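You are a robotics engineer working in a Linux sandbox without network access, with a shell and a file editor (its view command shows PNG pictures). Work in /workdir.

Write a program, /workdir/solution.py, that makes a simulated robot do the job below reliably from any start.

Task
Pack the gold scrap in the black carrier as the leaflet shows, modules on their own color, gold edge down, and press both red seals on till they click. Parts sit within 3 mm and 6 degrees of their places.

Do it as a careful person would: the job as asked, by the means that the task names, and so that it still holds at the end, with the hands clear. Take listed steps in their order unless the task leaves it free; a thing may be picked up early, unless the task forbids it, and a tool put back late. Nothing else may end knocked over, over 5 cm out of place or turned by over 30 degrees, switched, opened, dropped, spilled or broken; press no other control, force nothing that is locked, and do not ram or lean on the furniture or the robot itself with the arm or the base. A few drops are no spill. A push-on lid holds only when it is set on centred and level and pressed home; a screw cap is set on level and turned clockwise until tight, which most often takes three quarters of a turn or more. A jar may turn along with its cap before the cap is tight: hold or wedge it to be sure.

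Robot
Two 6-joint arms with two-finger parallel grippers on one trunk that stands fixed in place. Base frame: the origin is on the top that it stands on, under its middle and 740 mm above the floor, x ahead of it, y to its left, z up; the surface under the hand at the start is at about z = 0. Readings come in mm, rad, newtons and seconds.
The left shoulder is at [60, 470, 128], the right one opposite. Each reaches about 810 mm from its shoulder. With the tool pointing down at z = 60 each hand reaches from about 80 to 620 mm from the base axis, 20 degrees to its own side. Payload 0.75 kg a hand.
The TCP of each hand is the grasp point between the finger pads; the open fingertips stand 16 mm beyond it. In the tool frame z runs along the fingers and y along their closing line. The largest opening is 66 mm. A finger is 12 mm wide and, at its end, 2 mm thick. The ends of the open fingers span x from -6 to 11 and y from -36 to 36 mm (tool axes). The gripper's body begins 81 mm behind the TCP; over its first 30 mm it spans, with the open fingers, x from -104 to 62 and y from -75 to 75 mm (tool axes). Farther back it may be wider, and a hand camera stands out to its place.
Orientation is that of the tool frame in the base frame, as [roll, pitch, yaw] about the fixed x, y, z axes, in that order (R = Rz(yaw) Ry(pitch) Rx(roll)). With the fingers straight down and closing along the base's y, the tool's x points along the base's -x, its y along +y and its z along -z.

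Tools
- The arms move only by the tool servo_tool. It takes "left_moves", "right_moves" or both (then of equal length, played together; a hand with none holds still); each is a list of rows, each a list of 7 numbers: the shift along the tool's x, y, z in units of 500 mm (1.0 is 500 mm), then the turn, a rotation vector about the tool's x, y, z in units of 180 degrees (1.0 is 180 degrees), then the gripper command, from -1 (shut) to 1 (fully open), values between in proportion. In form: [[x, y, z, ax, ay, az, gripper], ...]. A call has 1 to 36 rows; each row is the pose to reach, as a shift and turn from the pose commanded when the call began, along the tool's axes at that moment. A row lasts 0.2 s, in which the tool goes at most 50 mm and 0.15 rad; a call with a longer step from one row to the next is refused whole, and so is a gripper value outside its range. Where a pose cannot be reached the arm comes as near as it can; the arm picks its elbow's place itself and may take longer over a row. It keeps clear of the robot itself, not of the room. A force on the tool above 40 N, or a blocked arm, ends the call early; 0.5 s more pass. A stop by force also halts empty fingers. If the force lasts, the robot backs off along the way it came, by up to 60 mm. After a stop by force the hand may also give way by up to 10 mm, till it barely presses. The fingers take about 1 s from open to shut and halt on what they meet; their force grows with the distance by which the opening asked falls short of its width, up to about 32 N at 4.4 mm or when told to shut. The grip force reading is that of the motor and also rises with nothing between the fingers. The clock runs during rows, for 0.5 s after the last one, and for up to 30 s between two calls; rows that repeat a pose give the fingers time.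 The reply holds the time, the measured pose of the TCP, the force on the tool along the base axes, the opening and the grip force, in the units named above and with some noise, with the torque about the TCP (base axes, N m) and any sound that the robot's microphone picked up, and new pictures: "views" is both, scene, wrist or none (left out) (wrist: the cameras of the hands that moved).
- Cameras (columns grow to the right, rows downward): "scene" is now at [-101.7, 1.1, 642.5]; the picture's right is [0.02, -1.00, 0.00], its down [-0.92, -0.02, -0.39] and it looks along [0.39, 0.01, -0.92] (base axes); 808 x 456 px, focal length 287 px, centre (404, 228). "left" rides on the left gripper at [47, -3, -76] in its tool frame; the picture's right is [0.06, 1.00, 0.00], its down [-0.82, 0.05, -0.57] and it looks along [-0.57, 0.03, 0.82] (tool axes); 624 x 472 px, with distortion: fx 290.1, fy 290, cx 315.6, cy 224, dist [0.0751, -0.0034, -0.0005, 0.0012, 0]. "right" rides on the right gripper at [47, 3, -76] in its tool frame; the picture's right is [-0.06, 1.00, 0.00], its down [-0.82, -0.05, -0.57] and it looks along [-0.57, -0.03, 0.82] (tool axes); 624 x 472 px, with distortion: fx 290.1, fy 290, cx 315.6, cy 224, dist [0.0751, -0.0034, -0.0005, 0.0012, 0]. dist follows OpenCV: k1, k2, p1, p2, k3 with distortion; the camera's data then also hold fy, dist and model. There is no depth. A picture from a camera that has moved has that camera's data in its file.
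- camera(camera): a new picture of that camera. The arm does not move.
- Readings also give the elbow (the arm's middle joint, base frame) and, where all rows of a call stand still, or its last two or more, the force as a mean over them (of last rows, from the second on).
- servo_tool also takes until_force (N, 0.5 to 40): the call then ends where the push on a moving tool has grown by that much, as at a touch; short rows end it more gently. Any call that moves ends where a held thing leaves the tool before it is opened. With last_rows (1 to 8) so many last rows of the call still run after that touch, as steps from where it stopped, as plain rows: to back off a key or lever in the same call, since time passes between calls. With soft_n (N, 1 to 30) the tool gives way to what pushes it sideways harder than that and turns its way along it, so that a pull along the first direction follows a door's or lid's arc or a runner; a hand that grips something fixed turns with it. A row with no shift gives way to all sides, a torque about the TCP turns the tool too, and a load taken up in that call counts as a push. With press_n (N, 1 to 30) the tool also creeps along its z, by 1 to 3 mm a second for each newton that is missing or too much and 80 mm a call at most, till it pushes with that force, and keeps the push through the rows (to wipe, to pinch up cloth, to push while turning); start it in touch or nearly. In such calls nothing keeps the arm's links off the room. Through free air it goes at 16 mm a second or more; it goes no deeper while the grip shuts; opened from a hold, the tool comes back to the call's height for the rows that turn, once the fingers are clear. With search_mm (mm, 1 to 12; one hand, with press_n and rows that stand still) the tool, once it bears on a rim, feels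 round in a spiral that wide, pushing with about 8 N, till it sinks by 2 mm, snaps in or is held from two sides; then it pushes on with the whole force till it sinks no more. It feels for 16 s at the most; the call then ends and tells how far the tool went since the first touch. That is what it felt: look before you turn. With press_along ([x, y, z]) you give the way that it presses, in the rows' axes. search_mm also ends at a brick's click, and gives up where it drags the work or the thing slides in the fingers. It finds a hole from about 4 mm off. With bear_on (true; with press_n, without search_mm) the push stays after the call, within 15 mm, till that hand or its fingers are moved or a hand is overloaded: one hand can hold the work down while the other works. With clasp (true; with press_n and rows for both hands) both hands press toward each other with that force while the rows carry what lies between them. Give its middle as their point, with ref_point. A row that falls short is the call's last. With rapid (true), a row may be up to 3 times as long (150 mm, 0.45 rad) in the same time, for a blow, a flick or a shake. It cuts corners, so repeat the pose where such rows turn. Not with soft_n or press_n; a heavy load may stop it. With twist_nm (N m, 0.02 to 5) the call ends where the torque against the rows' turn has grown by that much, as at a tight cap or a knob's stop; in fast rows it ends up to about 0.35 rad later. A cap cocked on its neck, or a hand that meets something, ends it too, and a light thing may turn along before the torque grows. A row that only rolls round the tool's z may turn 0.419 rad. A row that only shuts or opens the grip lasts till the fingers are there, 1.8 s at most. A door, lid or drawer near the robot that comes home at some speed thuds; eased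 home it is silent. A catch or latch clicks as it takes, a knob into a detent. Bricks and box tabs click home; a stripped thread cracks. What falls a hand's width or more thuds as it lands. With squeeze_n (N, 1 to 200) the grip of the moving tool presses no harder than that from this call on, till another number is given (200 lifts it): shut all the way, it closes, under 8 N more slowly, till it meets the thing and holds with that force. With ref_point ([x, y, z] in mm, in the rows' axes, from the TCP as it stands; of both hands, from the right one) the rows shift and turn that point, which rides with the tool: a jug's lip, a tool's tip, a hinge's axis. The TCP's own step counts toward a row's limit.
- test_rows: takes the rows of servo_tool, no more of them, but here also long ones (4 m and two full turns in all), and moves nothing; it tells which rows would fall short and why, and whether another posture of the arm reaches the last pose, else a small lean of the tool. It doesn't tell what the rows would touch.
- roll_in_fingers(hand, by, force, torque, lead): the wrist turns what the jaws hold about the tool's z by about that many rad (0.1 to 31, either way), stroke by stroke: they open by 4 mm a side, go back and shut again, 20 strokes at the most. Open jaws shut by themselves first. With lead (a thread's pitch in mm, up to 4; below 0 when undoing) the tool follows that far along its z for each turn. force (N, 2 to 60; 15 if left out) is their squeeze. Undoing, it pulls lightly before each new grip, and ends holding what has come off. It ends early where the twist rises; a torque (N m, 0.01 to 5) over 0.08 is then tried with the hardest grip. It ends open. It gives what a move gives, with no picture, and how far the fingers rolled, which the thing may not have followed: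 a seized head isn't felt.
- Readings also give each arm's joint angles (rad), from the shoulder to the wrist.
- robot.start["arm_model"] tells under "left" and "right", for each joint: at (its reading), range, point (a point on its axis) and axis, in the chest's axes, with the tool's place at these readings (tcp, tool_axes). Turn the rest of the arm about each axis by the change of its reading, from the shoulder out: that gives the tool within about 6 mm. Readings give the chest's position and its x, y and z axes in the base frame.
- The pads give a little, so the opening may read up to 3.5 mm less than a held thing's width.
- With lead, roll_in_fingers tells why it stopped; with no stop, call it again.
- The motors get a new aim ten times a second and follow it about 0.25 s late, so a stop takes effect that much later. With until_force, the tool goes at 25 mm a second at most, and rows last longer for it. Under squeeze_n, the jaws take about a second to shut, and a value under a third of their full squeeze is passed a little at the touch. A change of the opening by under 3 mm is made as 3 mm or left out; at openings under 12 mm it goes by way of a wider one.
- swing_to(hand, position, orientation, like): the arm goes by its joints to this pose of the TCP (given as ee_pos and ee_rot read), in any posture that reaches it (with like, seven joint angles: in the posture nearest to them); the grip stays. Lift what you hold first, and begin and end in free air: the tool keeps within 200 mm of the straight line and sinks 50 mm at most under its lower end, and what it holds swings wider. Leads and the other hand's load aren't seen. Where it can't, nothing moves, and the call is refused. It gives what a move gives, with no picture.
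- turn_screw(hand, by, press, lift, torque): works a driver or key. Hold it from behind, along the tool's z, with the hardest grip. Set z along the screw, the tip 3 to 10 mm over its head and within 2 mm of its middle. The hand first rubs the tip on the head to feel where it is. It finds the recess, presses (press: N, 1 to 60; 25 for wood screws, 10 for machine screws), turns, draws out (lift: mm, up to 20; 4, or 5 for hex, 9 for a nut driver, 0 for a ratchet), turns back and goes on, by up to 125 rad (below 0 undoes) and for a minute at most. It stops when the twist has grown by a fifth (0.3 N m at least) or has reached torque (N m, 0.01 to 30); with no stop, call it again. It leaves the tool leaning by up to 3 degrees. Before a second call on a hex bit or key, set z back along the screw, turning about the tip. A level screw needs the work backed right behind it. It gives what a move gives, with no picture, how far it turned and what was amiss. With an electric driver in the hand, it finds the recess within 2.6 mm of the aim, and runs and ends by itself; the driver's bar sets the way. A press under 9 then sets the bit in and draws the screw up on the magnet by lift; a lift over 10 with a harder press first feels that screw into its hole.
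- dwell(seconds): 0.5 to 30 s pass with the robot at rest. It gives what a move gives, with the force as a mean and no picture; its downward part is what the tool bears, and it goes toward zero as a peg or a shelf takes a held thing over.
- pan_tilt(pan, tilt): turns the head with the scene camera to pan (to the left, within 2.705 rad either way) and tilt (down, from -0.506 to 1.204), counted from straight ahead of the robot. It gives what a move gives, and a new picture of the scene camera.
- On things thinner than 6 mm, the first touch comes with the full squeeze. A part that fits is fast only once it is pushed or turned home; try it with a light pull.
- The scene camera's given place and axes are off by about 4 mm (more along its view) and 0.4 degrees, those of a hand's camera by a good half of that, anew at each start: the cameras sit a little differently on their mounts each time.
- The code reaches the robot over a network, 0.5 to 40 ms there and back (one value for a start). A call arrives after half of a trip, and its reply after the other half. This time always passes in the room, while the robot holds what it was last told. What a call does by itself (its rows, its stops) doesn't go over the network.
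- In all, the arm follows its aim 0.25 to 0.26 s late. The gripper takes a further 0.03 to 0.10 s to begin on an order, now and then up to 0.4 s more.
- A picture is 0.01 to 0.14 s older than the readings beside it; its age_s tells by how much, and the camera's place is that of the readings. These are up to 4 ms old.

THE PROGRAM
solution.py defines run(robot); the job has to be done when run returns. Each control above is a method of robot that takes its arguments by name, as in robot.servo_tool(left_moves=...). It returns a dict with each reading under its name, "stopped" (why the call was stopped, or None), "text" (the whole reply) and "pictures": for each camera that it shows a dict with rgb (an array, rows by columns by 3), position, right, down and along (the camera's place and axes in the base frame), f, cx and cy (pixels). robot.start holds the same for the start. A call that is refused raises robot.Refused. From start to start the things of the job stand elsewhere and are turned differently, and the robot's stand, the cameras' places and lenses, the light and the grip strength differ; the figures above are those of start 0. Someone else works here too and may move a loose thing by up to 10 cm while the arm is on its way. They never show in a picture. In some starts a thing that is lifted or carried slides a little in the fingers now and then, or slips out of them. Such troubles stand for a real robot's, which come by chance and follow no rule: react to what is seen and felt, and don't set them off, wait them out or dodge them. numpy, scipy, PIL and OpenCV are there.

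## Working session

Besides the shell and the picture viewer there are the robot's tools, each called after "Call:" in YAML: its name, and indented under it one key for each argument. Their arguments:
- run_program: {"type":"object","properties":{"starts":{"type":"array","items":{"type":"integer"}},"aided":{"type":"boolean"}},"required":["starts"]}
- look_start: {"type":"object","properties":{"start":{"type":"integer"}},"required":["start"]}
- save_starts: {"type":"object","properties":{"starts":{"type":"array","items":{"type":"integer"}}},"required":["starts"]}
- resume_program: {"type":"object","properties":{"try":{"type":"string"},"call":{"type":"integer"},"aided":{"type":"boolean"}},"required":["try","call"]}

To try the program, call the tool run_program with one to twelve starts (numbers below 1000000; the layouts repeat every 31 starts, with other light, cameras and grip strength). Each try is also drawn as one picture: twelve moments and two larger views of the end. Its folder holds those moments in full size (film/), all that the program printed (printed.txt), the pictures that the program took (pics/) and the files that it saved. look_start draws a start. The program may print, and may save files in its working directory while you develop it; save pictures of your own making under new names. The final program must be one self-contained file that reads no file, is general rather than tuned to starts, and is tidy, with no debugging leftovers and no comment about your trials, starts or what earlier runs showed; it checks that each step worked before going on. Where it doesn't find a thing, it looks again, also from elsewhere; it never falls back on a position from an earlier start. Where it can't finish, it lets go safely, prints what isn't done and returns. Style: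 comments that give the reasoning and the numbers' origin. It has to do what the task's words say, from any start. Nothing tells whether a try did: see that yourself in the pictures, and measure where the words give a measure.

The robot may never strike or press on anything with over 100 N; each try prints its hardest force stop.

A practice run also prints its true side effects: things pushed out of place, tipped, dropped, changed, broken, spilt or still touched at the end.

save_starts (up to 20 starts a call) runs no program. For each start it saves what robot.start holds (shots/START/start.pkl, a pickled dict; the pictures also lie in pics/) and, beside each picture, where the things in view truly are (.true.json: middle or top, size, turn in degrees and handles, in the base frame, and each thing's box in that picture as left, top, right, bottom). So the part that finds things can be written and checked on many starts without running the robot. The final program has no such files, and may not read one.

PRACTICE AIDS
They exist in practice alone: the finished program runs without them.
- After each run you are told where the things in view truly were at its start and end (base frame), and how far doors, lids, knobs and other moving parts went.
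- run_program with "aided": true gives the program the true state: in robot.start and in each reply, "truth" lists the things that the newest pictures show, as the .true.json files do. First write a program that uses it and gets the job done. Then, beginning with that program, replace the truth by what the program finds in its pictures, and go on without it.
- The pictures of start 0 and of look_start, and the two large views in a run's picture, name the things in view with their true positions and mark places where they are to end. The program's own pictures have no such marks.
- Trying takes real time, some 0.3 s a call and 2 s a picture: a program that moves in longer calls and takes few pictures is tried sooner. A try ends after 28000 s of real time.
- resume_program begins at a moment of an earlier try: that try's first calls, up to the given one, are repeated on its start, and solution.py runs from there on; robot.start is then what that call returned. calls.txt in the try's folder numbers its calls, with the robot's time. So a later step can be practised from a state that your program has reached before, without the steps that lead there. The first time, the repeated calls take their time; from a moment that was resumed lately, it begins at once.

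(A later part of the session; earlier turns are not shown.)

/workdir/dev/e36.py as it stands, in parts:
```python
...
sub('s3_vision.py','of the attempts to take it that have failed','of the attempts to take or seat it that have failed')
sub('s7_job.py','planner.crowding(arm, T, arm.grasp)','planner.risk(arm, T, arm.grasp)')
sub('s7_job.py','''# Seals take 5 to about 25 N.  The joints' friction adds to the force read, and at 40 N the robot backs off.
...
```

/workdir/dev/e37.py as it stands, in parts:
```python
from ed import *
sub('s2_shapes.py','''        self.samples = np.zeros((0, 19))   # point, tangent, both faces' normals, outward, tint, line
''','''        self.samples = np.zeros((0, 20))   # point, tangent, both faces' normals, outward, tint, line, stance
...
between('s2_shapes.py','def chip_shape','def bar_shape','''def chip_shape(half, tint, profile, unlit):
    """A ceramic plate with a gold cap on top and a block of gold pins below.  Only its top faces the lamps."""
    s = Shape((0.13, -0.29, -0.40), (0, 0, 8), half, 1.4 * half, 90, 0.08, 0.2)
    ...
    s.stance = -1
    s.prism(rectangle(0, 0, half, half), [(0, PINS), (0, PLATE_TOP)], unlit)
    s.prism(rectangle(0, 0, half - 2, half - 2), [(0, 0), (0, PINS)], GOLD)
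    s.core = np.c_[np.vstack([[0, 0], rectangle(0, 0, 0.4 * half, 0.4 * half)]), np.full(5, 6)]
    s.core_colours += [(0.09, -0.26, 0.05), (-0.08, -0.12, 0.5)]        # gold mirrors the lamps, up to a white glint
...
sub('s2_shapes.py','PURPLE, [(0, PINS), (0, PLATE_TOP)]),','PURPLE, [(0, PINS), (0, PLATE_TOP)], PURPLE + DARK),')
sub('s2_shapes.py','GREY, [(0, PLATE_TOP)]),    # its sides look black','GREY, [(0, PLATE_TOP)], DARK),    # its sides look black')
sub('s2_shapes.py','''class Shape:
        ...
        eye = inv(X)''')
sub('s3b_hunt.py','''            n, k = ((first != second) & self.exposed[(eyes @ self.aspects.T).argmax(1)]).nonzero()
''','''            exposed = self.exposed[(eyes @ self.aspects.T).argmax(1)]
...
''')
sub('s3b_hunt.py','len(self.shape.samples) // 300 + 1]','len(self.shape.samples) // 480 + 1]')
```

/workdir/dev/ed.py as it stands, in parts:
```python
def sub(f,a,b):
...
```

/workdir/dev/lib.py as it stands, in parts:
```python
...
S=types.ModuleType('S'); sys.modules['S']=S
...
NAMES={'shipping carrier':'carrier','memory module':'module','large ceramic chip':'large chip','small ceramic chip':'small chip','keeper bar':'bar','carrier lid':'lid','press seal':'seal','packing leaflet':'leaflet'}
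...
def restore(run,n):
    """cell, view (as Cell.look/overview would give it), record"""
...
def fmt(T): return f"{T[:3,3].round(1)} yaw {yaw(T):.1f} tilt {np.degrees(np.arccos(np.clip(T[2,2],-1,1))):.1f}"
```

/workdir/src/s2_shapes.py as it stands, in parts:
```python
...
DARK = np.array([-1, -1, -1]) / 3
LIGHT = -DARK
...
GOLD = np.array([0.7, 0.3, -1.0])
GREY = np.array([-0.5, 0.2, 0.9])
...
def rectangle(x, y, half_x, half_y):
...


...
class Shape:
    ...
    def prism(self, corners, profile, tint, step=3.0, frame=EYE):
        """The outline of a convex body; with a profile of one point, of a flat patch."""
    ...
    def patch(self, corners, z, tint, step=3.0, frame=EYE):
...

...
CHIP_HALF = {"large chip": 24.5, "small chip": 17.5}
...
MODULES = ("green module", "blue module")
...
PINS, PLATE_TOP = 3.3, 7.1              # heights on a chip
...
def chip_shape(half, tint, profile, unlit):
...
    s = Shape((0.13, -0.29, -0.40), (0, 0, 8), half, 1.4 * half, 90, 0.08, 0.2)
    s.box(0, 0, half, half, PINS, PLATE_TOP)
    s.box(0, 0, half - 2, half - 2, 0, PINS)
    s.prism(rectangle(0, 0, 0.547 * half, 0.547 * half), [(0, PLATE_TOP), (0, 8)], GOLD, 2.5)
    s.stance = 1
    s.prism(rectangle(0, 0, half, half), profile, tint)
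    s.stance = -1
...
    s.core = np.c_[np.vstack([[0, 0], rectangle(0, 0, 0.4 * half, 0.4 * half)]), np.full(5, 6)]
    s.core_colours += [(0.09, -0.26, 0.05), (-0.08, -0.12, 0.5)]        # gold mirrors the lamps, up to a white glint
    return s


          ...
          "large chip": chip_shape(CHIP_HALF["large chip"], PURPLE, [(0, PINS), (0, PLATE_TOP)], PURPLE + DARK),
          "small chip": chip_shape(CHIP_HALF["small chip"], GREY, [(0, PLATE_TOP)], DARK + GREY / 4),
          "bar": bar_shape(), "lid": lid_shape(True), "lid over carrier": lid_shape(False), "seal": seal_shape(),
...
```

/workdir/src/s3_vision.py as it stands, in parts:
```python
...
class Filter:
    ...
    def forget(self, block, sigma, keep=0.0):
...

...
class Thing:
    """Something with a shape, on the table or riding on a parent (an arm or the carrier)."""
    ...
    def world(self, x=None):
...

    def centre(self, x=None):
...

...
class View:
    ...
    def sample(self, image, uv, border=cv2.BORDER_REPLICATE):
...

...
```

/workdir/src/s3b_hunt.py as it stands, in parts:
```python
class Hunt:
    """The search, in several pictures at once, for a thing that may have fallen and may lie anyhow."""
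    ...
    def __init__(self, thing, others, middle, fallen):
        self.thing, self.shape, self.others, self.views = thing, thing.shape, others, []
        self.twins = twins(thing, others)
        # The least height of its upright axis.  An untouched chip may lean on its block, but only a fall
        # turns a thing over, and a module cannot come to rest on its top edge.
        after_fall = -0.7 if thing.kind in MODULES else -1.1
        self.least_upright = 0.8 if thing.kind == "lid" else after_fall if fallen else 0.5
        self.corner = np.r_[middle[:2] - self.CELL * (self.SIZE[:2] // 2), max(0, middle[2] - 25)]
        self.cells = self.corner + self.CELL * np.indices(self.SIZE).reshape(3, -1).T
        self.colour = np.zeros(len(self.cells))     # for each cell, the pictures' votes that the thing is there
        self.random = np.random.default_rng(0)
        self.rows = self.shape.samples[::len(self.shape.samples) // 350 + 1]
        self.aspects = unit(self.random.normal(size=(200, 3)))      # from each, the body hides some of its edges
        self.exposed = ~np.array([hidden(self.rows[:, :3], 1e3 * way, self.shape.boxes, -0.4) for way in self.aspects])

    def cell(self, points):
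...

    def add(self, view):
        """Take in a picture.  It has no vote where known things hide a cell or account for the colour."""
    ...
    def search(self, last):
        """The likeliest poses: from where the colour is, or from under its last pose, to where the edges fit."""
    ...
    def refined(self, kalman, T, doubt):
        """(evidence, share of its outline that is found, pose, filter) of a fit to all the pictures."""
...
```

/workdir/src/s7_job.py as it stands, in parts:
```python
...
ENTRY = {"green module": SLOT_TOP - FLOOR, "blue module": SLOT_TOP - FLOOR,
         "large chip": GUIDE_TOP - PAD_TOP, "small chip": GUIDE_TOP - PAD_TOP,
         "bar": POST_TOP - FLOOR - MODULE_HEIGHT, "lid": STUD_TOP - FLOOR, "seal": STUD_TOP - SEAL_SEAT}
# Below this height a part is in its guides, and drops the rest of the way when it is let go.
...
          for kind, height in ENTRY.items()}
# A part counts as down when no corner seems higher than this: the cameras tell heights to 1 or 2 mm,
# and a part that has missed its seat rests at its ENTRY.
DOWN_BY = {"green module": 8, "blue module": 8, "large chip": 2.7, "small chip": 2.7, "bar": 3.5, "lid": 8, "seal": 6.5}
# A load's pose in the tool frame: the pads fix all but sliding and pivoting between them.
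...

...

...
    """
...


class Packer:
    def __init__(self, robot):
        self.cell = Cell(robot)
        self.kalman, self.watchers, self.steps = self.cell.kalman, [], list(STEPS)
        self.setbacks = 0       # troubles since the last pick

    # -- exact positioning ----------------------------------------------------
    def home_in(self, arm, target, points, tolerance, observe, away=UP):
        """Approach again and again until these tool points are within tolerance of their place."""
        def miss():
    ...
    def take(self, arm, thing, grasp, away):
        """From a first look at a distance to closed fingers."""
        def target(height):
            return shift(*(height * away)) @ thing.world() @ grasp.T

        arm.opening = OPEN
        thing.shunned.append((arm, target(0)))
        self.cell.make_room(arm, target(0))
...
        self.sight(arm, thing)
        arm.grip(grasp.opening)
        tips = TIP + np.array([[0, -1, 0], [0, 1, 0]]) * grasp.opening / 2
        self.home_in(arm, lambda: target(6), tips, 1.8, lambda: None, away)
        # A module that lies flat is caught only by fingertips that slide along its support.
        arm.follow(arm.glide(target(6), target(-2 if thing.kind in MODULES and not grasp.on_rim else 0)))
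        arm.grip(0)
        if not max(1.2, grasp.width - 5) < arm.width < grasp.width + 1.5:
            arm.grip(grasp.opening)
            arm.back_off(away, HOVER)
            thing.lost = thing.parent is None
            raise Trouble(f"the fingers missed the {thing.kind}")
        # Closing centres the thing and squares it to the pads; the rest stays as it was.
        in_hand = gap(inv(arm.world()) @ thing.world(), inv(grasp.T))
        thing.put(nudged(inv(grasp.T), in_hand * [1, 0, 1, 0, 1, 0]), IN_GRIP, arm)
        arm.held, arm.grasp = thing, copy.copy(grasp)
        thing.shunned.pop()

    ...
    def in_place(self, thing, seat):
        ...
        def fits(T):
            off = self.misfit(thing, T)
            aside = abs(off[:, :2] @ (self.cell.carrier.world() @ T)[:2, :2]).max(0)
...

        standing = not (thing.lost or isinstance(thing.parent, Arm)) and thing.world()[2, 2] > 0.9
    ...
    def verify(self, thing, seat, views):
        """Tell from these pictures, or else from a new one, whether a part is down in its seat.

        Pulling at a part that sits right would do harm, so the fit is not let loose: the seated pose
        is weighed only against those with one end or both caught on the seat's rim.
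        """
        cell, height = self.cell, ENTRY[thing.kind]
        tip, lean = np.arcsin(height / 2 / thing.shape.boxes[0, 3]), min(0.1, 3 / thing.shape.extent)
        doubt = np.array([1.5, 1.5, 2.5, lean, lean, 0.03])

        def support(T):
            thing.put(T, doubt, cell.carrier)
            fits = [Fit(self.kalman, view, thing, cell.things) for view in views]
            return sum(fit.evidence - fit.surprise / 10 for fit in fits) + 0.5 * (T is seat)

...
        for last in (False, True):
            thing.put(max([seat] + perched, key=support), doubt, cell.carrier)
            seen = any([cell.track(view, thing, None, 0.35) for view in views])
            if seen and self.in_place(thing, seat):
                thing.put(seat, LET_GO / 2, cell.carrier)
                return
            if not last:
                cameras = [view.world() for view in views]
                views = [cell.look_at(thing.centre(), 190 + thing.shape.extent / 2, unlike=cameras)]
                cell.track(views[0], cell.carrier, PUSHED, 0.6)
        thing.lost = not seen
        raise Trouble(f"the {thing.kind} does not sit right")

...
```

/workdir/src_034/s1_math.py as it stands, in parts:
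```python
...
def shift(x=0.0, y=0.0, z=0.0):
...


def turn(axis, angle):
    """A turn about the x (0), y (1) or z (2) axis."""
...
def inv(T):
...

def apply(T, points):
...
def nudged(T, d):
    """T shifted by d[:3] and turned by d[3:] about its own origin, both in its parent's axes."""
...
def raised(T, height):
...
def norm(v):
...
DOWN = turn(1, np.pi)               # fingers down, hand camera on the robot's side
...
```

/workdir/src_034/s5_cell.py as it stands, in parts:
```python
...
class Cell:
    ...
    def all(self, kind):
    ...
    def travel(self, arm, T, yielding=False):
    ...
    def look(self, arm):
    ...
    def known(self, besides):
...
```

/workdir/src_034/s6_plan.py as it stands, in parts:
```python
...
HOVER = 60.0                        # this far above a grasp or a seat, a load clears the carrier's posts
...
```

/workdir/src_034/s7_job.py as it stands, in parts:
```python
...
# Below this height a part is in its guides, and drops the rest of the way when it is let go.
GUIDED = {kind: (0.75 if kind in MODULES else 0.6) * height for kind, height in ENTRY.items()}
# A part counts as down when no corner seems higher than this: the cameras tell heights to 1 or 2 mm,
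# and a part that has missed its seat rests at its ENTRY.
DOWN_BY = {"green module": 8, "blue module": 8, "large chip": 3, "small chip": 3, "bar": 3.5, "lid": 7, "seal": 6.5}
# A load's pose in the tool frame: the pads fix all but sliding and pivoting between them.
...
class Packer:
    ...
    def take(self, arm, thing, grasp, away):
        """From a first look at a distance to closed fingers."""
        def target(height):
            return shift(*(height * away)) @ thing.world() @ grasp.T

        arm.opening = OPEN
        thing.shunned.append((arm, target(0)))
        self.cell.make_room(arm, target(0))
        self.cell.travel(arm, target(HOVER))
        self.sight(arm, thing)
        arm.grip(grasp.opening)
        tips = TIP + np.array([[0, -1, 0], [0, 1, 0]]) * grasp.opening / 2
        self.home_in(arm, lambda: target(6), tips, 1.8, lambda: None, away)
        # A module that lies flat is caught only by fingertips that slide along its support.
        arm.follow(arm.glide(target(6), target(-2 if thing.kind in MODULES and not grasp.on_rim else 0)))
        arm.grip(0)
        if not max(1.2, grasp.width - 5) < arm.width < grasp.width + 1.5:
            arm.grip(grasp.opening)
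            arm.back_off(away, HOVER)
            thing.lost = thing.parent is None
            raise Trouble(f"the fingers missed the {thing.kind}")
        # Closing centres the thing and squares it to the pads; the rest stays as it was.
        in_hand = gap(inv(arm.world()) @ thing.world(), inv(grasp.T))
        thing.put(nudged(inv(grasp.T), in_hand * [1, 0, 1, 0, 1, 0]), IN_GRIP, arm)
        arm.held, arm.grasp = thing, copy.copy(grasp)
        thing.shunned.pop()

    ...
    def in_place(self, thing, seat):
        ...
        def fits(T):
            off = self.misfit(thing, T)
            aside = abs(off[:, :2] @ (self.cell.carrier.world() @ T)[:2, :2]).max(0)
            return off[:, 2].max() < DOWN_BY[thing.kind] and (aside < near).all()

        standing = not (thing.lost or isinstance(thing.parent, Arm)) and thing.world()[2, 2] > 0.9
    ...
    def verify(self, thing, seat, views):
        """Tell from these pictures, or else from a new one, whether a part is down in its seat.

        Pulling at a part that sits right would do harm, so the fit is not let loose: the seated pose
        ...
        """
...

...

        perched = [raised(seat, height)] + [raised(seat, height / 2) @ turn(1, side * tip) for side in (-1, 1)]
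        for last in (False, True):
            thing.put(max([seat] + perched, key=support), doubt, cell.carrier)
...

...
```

```bash
cd /workdir/dev; cat > e38.py <<'E'
from ed import *
sub('s2_shapes.py','''    s.prism(rectangle(0, 0, half, half), [(0, PINS), (0, PLATE_TOP)], unlit)
    s.prism(rectangle(0, 0, half - 2, half - 2), [(0, 0), (0, PINS)], GOLD)
''','''    s.patch(rectangle(0, 0, half, half), PLATE_TOP, tint + DARK if len(profile) > 1 else DARK)
    s.patch(rectangle(0, 0, half - 2, half - 2), 0, GOLD + LIGHT / 2)
'''.replace("tint + DARK if len(profile) > 1 else DARK","unlit"))
sub('s2_shapes.py','GREY, [(0, PLATE_TOP)], DARK),    # its sides look black','GREY, [(0, PLATE_TOP)], DARK + GREY / 4),')
sub('s2_shapes.py','''Only its top faces the lamps."""''','''Faces that are not
    turned up to the lamps look nearly black."""''')
sub('s3b_hunt.py','// 480 + 1]','// 350 + 1]')

# the first look at a thing
sub('s7_job.py','''class Packer:
''','''def outlook(T, away):
    """The pose, HOVER away from the grasp T, for a first look.

    Tipped toward its camera, the hand would look over the thing; so it draws back until the thing
    lies at most 25 mm toward the camera from the fingertips, some 28 degrees off the picture's middle.
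    """
    side = T[:3, 0] - away * (T[:3, 0] @ away)
    excess = max(0, -HOVER * (T[:3, 0] @ away) - 25)
    return shift(*(HOVER * away + excess * side / (side @ side))) @ T


class Packer:
''')
sub('s7_job.py','self.cell.travel(arm, target(HOVER))','self.cell.travel(arm, outlook(target(0), away))')

# telling a seated chip from a perched one
sub('s7_job.py','''GUIDED = {kind: (0.75 if kind in MODULES else 0.6) * height for kind, height in ENTRY.items()}
''','''GUIDED = {kind: (0.75 if kind in MODULES else 0.4 if kind in CHIP_HALF else 0.6) * height
          for kind, height in ENTRY.items()}
''')
sub('s7_job.py','''{"green module": 8, "blue module": 8, "large chip": 3, "small chip": 3, "bar": 3.5, "lid": 7, "seal": 6.5}''',
 '''{"green module": 8, "blue module": 8, "large chip": 2.7, "small chip": 2.7, "bar": 3.5, "lid": 8, "seal": 6.5}''')
sub('s7_job.py','''            return off[:, 2].max() < DOWN_BY[thing.kind] and (aside < near).all()
''','''            height = off[:, 2].max() - min(0, off[:, 2].min())      # no corner can really be below its seat
            return height < DOWN_BY[thing.kind] and (aside < near).all()
''')
sub('s7_job.py','''        perched = [raised(seat, height)] + [raised(seat, height / 2) @ turn(1, side * tip) for side in (-1, 1)]
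''','''        perched = [raised(seat, height)] + [raised(seat, height / 2) @ turn(axis, side * tip) for side in (-1, 1)
                                            for axis in ((0, 1) if thing.kind in CHIP_HALF else (1,))]
''')
E
python3 e38.py; sed -n '/def chip_shape/,/def bar_shape/p' ../src/s2_shapes.py; cat > t41.py <<'E'
from lib import *
from multiprocessing import Pool
def job(a):
    run,kind,idx,ns=a
    c,_,d=restore(run,ns[-1]); t=c.all(kind)[idx]; last=t.world()
    tr=d['truth']; tr=tr if isinstance(tr,list) else tr['things']
    mid=np.r_[t.centre()[:2],15]
    h=S.Hunt(t,c.known(t),mid,True)
    for n,block in zip(ns,c.view_errors):
        _,v,_=restore(run,n); T=v.world(); c.kalman.forget(block,S.PLAY)
        v.world=lambda x=None,T=T,i=block:S.nudged(T,(c.kalman.x if x is None else x)[i]); v.unknowns,v.hands=block,[]
        h.add(v)
    rs=[h.refined(c.kalman,T,S.ASKEW) for T in h.search(last)]
    e,s,T,_=max(rs,key=lambda r:r[0])
    return f"{ns} {'FOUND' if s+e/10>=.63 else 'no   '} "+' '.join(f'{r[0]:.1f}/{r[1]:.2f}' for r in rs)+' '+fmt(T)
J=[('034_start129','large chip',0,[119,120,121]),('034_start129','large chip',0,[126,127,128])]+[('034_start129','small chip',0,list(range(n,n+3))) for n in (141,145,151,164,171,177,182,186,192,288,294,302,308)]
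with Pool(6) as p:
    for r in p.imap(job,J): print(r,flush=True)
E
OMP_NUM_THREADS=1 python3 t41.py
```

```text
def chip_shape(half, tint, profile, unlit):
    """A ceramic plate with a gold cap on top and a block of gold pins below.  Faces that are not
    turned up to the lamps look nearly black."""
    s = Shape((0.13, -0.29, -0.40), (0, 0, 8), half, 1.4 * half, 90, 0.08, 0.2)
    s.box(0, 0, half, half, PINS, PLATE_TOP)
    s.box(0, 0, half - 2, half - 2, 0, PINS)
    s.prism(rectangle(0, 0, 0.547 * half, 0.547 * half), [(0, PLATE_TOP), (0, 8)], GOLD, 2.5)
    s.stance = 1
    s.prism(rectangle(0, 0, half, half), profile, tint)
    s.stance = -1
    s.patch(rectangle(0, 0, half, half), PLATE_TOP, unlit)
    s.patch(rectangle(0, 0, half - 2, half - 2), 0, GOLD + LIGHT / 2)
    s.core = np.c_[np.vstack([[0, 0], rectangle(0, 0, 0.4 * half, 0.4 * half)]), np.full(5, 6)]
    s.core_colours += [(0.09, -0.26, 0.05), (-0.08, -0.12, 0.5)]        # gold mirrors the lamps, up to a white glint
    return s


def bar_shape():
[119, 120, 121] FOUND 1.8/0.60 1.8/0.60 1.7/0.59 1.7/0.60 [ 373.4 -100.5   19.7] yaw -19.3 tilt 160.7
[126, 127, 128] FOUND 4.0/0.88 3.9/0.88 3.9/0.88 3.9/0.88 [ 133.6 -219.1   -0.4] yaw -89.5 tilt 0.6
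[141, 142, 143] FOUND 2.6/0.70 2.6/0.70 2.6/0.71 2.6/0.71 [ 384.5 -155.4   10.5] yaw 13.8 tilt 173.0
[145, 146, 147] FOUND 2.5/0.72 2.5/0.72 2.5/0.72 2.5/0.73 [ 384.2 -155.1   11. ] yaw 103.7 tilt 173.4
[151, 152, 153] FOUND 2.4/0.67 2.4/0.67 2.3/0.66 2.3/0.67 [ 383.6 -155.1   10.7] yaw -166.7 tilt 174.4
[164, 165, 166] FOUND 2.7/0.72 2.7/0.72 2.7/0.72 2.7/0.73 [ 383.6 -155.    10.6] yaw 13.9 tilt 173.5
[171, 172, 173] FOUND 2.3/0.69 2.3/0.70 1.8/0.58 2.2/0.70 [ 169.1 -107.7    7.6] yaw 123.8 tilt 179.8
[177, 178, 179] FOUND 2.4/0.69 2.4/0.68 2.4/0.70 2.4/0.69 [ 169.3 -107.7    7. ] yaw -56.4 tilt 179.6
[182, 183, 184] FOUND 3.4/0.85 3.0/0.80 3.3/0.85 3.3/0.84 [ 169.8 -108.9    7.2] yaw -56.6 tilt 179.2
[186, 187, 188] FOUND 2.8/0.74 2.4/0.69 2.9/0.76 2.7/0.74 [ 169.  -108.5    8.1] yaw -56.6 tilt 178.9
[192, 193, 194] FOUND 2.4/0.71 2.4/0.70 2.3/0.70 2.3/0.70 [ 169.1 -107.8    6.8] yaw -56.6 tilt 179.9
[288, 289, 290] FOUND 2.8/0.77 2.8/0.77 2.7/0.76 2.6/0.75 [ 168.6 -108.4    7.9] yaw 33.6 tilt 179.6
[294, 295, 296] FOUND 2.7/0.74 2.7/0.74 2.7/0.74 2.5/0.72 [ 169.  -107.9    7.2] yaw -56.2 tilt 178.5
[302, 303, 304] FOUND 3.5/0.65 3.4/0.64 3.5/0.65 3.5/0.65 [  93.8 -159.5   17.3] yaw 90.8 tilt 89.9
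[308, 309, 310] FOUND -0.9/0.25 2.0/0.52 2.2/0.55 1.3/0.43 [  95.3 -158.5   18.6] yaw -87.0 tilt 90.3
```

```bash
cd /workdir/dev; nproc; cat > t42.py <<'E'
from lib import *
import re,os,random
from multiprocessing import Pool
def job(a):
    run,kind,idx,ns,mid,was=a
    try:
        c,_,d=restore(run,ns[-1])
    except Exception as e: return f'{run} {ns} ERR {e!r}'[:100]
    fallen=idx<len(c.all(kind))
    t=c.all(kind)[idx] if fallen else S.Thing(c.kalman,kind,S.EYE); last=t.world()
    tr=[]
    h=S.Hunt(t,c.known(t),np.r_[mid[:2],15],fallen)
    for n,block in zip(ns,c.view_errors):
        _,v,dd=restore(run,n); T=v.world(); c.kalman.forget(block,S.PLAY); q=dd['truth'] or []; tr+=q if isinstance(q,list) else q['things']
        v.world=lambda x=None,T=T,i=block:S.nudged(T,(c.kalman.x if x is None else x)[i]); v.unknowns,v.hands=block,[]
        h.add(v)
    rs=[h.refined(c.kalman,T,S.ASKEW) for T in h.search(last)]
    if not rs: return f'{run} {ns} nothing'
    e,s,T,_=max(rs,key=lambda r:r[0]); P=S.apply(T,[0,0,4])
    o=min((o for o in tr if NAMES.get(o['name'])==kind),key=lambda o:np.linalg.norm(P-o['centre']),default=None)
    tl=np.degrees(np.arccos(T[2,2])); good=o and np.linalg.norm(P-o['centre'])<10 and abs(tl-o['tilt'])<12
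    f=s+e/10>=.63
    return f"{'  ' if bool(good)==f else '!!'} {run} {kind} {'F' if fallen else 'S'} {ns} was {was} now {'FOUND' if f else 'no'} {e:.1f}/{s:.2f} tilt {tl:.0f} "+(f"d {np.linalg.norm(P-o['centre']):.0f} true tilt {o['tilt']}" if o else '')
J=[];SV=[]
for f in sorted(glob.glob('/workdir/runs/0[23]*/log.txt')):
    run=f.split('/')[-2]
    if int(run[:3])<20 or not os.path.exists(f'/workdir/runs/{run}/st010.pkl'): continue
    cur=None; packing=False
    for l in open(f):
        packing|='PACK' in l
        m=re.search(r'hunt (\w+ chip)(\S*) \[(.*?)\]',l)
        if m: cur=[run,m[1],int(m[2]) if m[2].isdigit() and packing else 9,[],np.array(m[3].split(),float)]; continue
        elif ' hunt ' in l: cur=None
        m=re.search(r'look (\d+) (left|right)',l)
        if m and cur: cur[3].append(int(m[1]))
        m=re.search(r'(FOUND|NOTYET) \w+ chip\S* v3',l)
        if m and cur and len(cur[3])==3: (J if packing else SV).append((*cur,m[1])); cur=None
random.seed(0); J=[j for j in J if j[0]!='034_start129']+random.sample([j for j in J if j[0]=='034_start129'],24)+random.sample(SV,16)+[s for s in SV if s[-1]=='NOTYET'][:8]
print(len(J),len(SV),flush=True)
with Pool(os.cpu_count()) as p:
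    for r in p.imap(job,J): print(r,flush=True)
E
OMP_NUM_THREADS=1 timeout 570 python3 t42.py
```

```text
2
58 166
   022_start31 large chip F [143, 144, 145] was FOUND now FOUND 3.3/0.81 tilt 0 d 4 true tilt 0
   022_start31 small chip F [157, 158, 159] was FOUND now FOUND 4.1/0.76 tilt 1 d 4 true tilt 0
   022_start33 small chip F [157, 158, 159] was FOUND now FOUND 3.1/0.67 tilt 0 d 3 true tilt 0
   022_start38 large chip F [133, 134, 135] was FOUND now FOUND 4.6/0.90 tilt 0 d 4 true tilt 0
   022_start38 large chip F [148, 149, 150] was FOUND now FOUND 3.5/0.81 tilt 18 d 4 true tilt 18
   022_start45 large chip F [129, 130, 131] was FOUND now FOUND 4.5/0.90 tilt 0 d 2 true tilt 0
   023_start35 large chip F [125, 126, 127] was FOUND now FOUND 3.5/0.80 tilt 5 d 6 true tilt 6
   023_start35 small chip F [137, 138, 139] was FOUND now FOUND 3.4/0.77 tilt 33 d 5 true tilt 34
   023_start51 large chip F [129, 130, 131] was FOUND now FOUND 2.4/0.68 tilt 174 d 5 true tilt 172
   023_start51 large chip F [145, 146, 147] was FOUND now FOUND 3.7/0.74 tilt 10 d 5 true tilt 10
   023_start51 small chip F [158, 159, 160] was FOUND now FOUND 5.3/0.88 tilt 0 d 6 true tilt 0
   023_start56 large chip F [150, 151, 152] was FOUND now FOUND 3.7/0.82 tilt 8 d 3 true tilt 8
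   023_start56 small chip F [170, 171, 172] was FOUND now FOUND 4.8/0.85 tilt 1 d 3 true tilt 0
!! 023_start56 small chip F [176, 177, 178] was FOUND now no 1.0/0.50 tilt 1 d 4 true tilt 0
   023_start56 small chip F [179, 180, 181] was FOUND now FOUND 3.0/0.62 tilt 0 d 3 true tilt 0
   033_start124 small chip F [149, 150, 151] was FOUND now FOUND 3.6/0.75 tilt 10 d 2 true tilt 10
   034_start129 small chip F [272, 273, 274] was NOTYET now no 0.3/0.40 tilt 139 
!! 034_start129 small chip F [294, 295, 296] was FOUND now FOUND 2.7/0.73 tilt 178 
   034_start129 small chip F [141, 142, 143] was FOUND now FOUND 2.6/0.71 tilt 173 d 3 true tilt 174
!! 034_start129 small chip F [230, 231, 232] was NOTYET now FOUND 2.7/0.77 tilt 179 
   034_start129 small chip F [372, 373, 374] was NOTYET now FOUND 2.1/0.53 tilt 92 d 4 true tilt 90
   034_start129 small chip F [366, 367, 368] was NOTYET now FOUND 2.4/0.54 tilt 90 d 2 true tilt 90
!! 034_start129 small chip F [192, 193, 194] was NOTYET now FOUND 2.3/0.71 tilt 180 
   034_start129 small chip F [334, 335, 336] was NOTYET now FOUND 2.2/0.52 tilt 90 d 2 true tilt 90
!! 034_start129 small chip F [288, 289, 290] was NOTYET now FOUND 2.8/0.77 tilt 179 
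   034_start129 small chip F [408, 409, 410] was NOTYET now FOUND 2.0/0.52 tilt 90 d 2 true tilt 90
!! 034_start129 small chip F [177, 178, 179] was NOTYET now FOUND 2.4/0.68 tilt 180 
   034_start129 small chip F [214, 215, 216] was NOTYET now no 0.7/0.55 tilt 175 
!! 034_start129 small chip F [186, 187, 188] was NOTYET now FOUND 2.9/0.77 tilt 179 
!! 034_start129 small chip F [242, 243, 244] was NOTYET now FOUND 3.0/0.83 tilt 179 
   034_start129 small chip F [161, 162, 163] was FOUND now FOUND 1.8/0.62 tilt 174 d 5 true tilt 174
   034_start129 small chip F [380, 381, 382] was NOTYET now FOUND 2.3/0.62 tilt 91 d 2 true tilt 90
   034_start129 small chip F [151, 152, 153] was NOTYET now FOUND 2.4/0.67 tilt 174 d 3 true tilt 174
   034_start129 small chip F [302, 303, 304] was NOTYET now FOUND 3.6/0.67 tilt 90 d 2 true tilt 90
!! 034_start129 small chip F [250, 251, 252] was NOTYET now FOUND 2.5/0.73 tilt 178 
   034_start129 small chip F [145, 146, 147] was NOTYET now FOUND 2.8/0.74 tilt 174 d 3 true tilt 174
!! 034_start129 small chip F [171, 172, 173] was NOTYET now FOUND 2.3/0.70 tilt 180 
!! 034_start129 small chip F [263, 264, 265] was NOTYET now FOUND 2.0/0.64 tilt 179 
   034_start129 small chip F [308, 309, 310] was NOTYET now FOUND 2.2/0.53 tilt 90 d 3 true tilt 90
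   034_start129 large chip F [126, 127, 128] was FOUND now FOUND 4.0/0.88 tilt 1 d 3 true tilt 0
   022_start48 small chip S [14, 15, 16] was FOUND now FOUND 3.0/0.65 tilt 1 d 4 true tilt 0
   028_start111 small chip S [14, 15, 16] was FOUND now FOUND 3.7/0.74 tilt 39 d 3 true tilt 41
   033_start126 small chip S [10, 11, 12] was FOUND now FOUND 4.2/0.80 tilt 1 d 3 true tilt 0
   034_start119 small chip S [10, 11, 12] was FOUND now FOUND 4.1/0.78 tilt 0 d 2 true tilt 0
   023_start51 small chip S [10, 11, 12] was FOUND now FOUND 3.6/0.67 tilt 0 d 5 true tilt 0
   032_start113 small chip S [10, 11, 12] was FOUND now FOUND 3.6/0.71 tilt 0 d 4 true tilt 0
   032_start122 small chip S [10, 11, 12] was FOUND now FOUND 3.7/0.72 tilt 1 d 2 true tilt 0
   028_start109 small chip S [17, 18, 19] was FOUND now FOUND 4.0/0.76 tilt 1 d 4 true tilt 0
   034_start133 small chip S [14, 15, 16] was FOUND now FOUND 4.0/0.79 tilt 0 d 2 true tilt 0
   034_start139 small chip S [14, 15, 16] was FOUND now FOUND 4.1/0.78 tilt 0 d 5 true tilt 0
   024_start75 small chip S [10, 11, 12] was FOUND now FOUND 4.2/0.77 tilt 1 d 3 true tilt 0
   034_start100 small chip S [10, 11, 12] was FOUND now FOUND 4.0/0.76 tilt 1 d 1 true tilt 0
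   033_start126 small chip S [17, 18, 19] was FOUND now FOUND 4.2/0.78 tilt 0 d 5 true tilt 0
   032_start123 small chip S [10, 11, 12] was FOUND now FOUND 4.6/0.82 tilt 0 d 6 true tilt 0
   033_start22 small chip S [10, 11, 12] was FOUND now FOUND 4.5/0.81 tilt 1 d 4 true tilt 0
   028_start103 small chip S [14, 15, 16] was FOUND now FOUND 4.4/0.81 tilt 0 d 4 true tilt 0
!! 021_start24 small chip S [12, 13, 14] was NOTYET now no 1.3/0.50 tilt 1 d 2 true tilt 0
   032_start114 small chip S [14, 15, 16] was NOTYET now no 0.6/0.27 tilt 34 d 125 true tilt 37
```

```bash
cd /workdir; cat build.sh dev/resume.py dev/drop.py; cd dev; python3 - <<'E'
from lib import *
for lean in range(-50,51,20):
    T=S.DOWN@S.turn(1,lean*S.DEG)@S.shift(*-S.TIP); O=S.outlook(T,S.UP); p=S.apply(S.inv(O),[0,0,0])
    print(lean,p.round(1),(O[:3,3]-T[:3,3]).round(1),round(np.degrees(np.arctan2(p[0]-47,p[2]+76))+34.8,1))
E
```

```text
#!/bin/sh
cd /workdir; cat src/s[0-9]*.py > solution.py
[ "$1" = final ] || cat dev/debug.py $1 >> solution.py
python3 -m py_compile solution.py && wc -l solution.py

# ---- resume from a saved look ----
class _U(pickle.Unpickler):
    def persistent_load(s, p):
        if p == 'robot': return None
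        k, n = p.split(' ', 1)
        return globals()[n] if k == 'class' else SHAPES.get(n)
def _resumed(robot, folder, look):
    d = _U(open(f'/workdir/runs/{folder}/st{look:03d}.pkl', 'rb')).load(); cell = d['cell']
    cell.robot = robot; _D['cell'] = cell; _D['n'] = look; _D['calls'] = d['call']
    for a in cell.arms: a.call = cell.call; a.reply = robot.start; a.shape = gripper_shape(a.width)
    p = Packer.__new__(Packer); p.cell, p.kalman, p.watchers, p.setbacks = cell, cell.kalman, [], 0
    p.steps = list(STEPS)[sum(t.packed for t in cell.things):]
    return p
def _carry_on(p):
    cell = p.cell
    while p.steps:
        kind, seat = p.steps[0]
        goal = (cell.carrier.world() @ seat)[:3, 3]
        thing = min((t for t in cell.all(kind) if not t.packed), key=lambda t: (t.lost, norm(t.centre() - goal)))
        cell.clicked = False
        p.persist(p.pack, thing, seat)
        p.steps.pop(0)
    p.finish()
# ---- dev: drop things on purpose, to practise the recovery
_PH = dict(phase=None, plan={}, rng=None)
_CHANCE = {'green module': 0.4, 'blue module': 0.4, 'large chip': 0.4, 'small chip': 0.4, 'bar': 0.5, 'lid': 0.6, 'seal': 0.6}
def _phase(cls, name, phase):
    f = getattr(cls, name)
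    def g(s, *a, **k):
        old = _PH['phase']; _PH['phase'] = phase
        try: return f(s, *a, **k)
        finally: _PH['phase'] = old
    setattr(cls, name, g)
_phase(Packer, 'pick', 'lift'); _phase(Cell, 'travel', 'carry'); _phase(Packer, 'home_in', 'hover')
_send = Arm.send
def _dsend(arm, aims, **o):
    t = arm.held
    if _PH['rng'] is None: _PH['rng'] = np.random.default_rng(int(abs(_D['cell'].arms[0].mount[:3, 3].sum() * 1e3 + _D['cell'].robot.start['left_ee_pos'][0] * 1e4)))
    R = _PH['rng']
    if t is not None and id(t) not in _PH['plan']: _PH['plan'][id(t)] = R.choice(['lift', 'carry', 'carry', 'hover']) if R.random() < _CHANCE[t.kind] else None
    if t is None or _PH['plan'][id(t)] != _PH['phase'] or _PH['phase'] is None or len(aims) < 5 or arm.opening > 0: return _send(arm, aims, **o)
    _PH['plan'][id(t)] = None; k = int(R.integers(2, len(aims))); aims = (list(aims) + [aims[-1]] * 3)[:k + 3]
    steps = [inv(arm.aim) @ T for T in aims]; wide = arm.width + 9
    rows = [[*(D[:3, 3] / 500), *(rotvec(D) / np.pi), -1 if i < k else min(1, 2 * wide / OPEN - 1)] for i, D in enumerate(steps)]
    arm.call("servo_tool", **{arm.side + "_moves": np.array(rows).tolist()}); arm.aim = aims[-1]; arm.parked = False
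    _send(arm, [arm.aim] * 1); _send(arm, [arm.aim] * 1)
    L('DROP', _name(t), _PH['phase'], k, _fmt(t.world()), arm.width)
    return 'dropped on purpose: left the tool'
Arm.send = _dsend
_persist = Packer.persist
def _dpersist(s, step, *a):
    try: return _persist(s, step, *a)
    except Trouble:
        if step.__name__ != 'g' or len(a) != 2: raise
        L('GAVE UP', _name(a[0])); print('GAVE UP', a[0].kind); a[0].packed = True; s.finish()
        if any(x.held for x in s.cell.arms): raise
Packer.persist = _dpersist
-50 [28.   0.  79.5] [-32.6   0.   60. ] 27.8
-30 [28.   0.  70.8] [-5.8  0.  60. ] 27.4
-10 [13.4  0.  75.1] [ 0.  0. 60.] 22.3
10 [-7.4  0.  75.1] [ 0.  0. 60.] 15.0
30 [-27.   0.  68.] [ 0.  0. 60.] 7.6
50 [-43.    0.   54.6] [ 0.  0. 60.] 0.2
```

```bash
cd /workdir; sed "s/^_CHANCE = .*/_CHANCE = {'green module': 0, 'blue module': 0, 'large chip': 0.7, 'small chip': 0.9, 'bar': 0, 'lid': 0, 'seal': 0}/; s/\['lift', 'carry', 'carry', 'hover'\]/['lift', 'carry', 'carry', 'carry']/" dev/drop.py > dev/dropchips.py; ./build.sh dev/dropchips.py
```

```text
2400 solution.py
```

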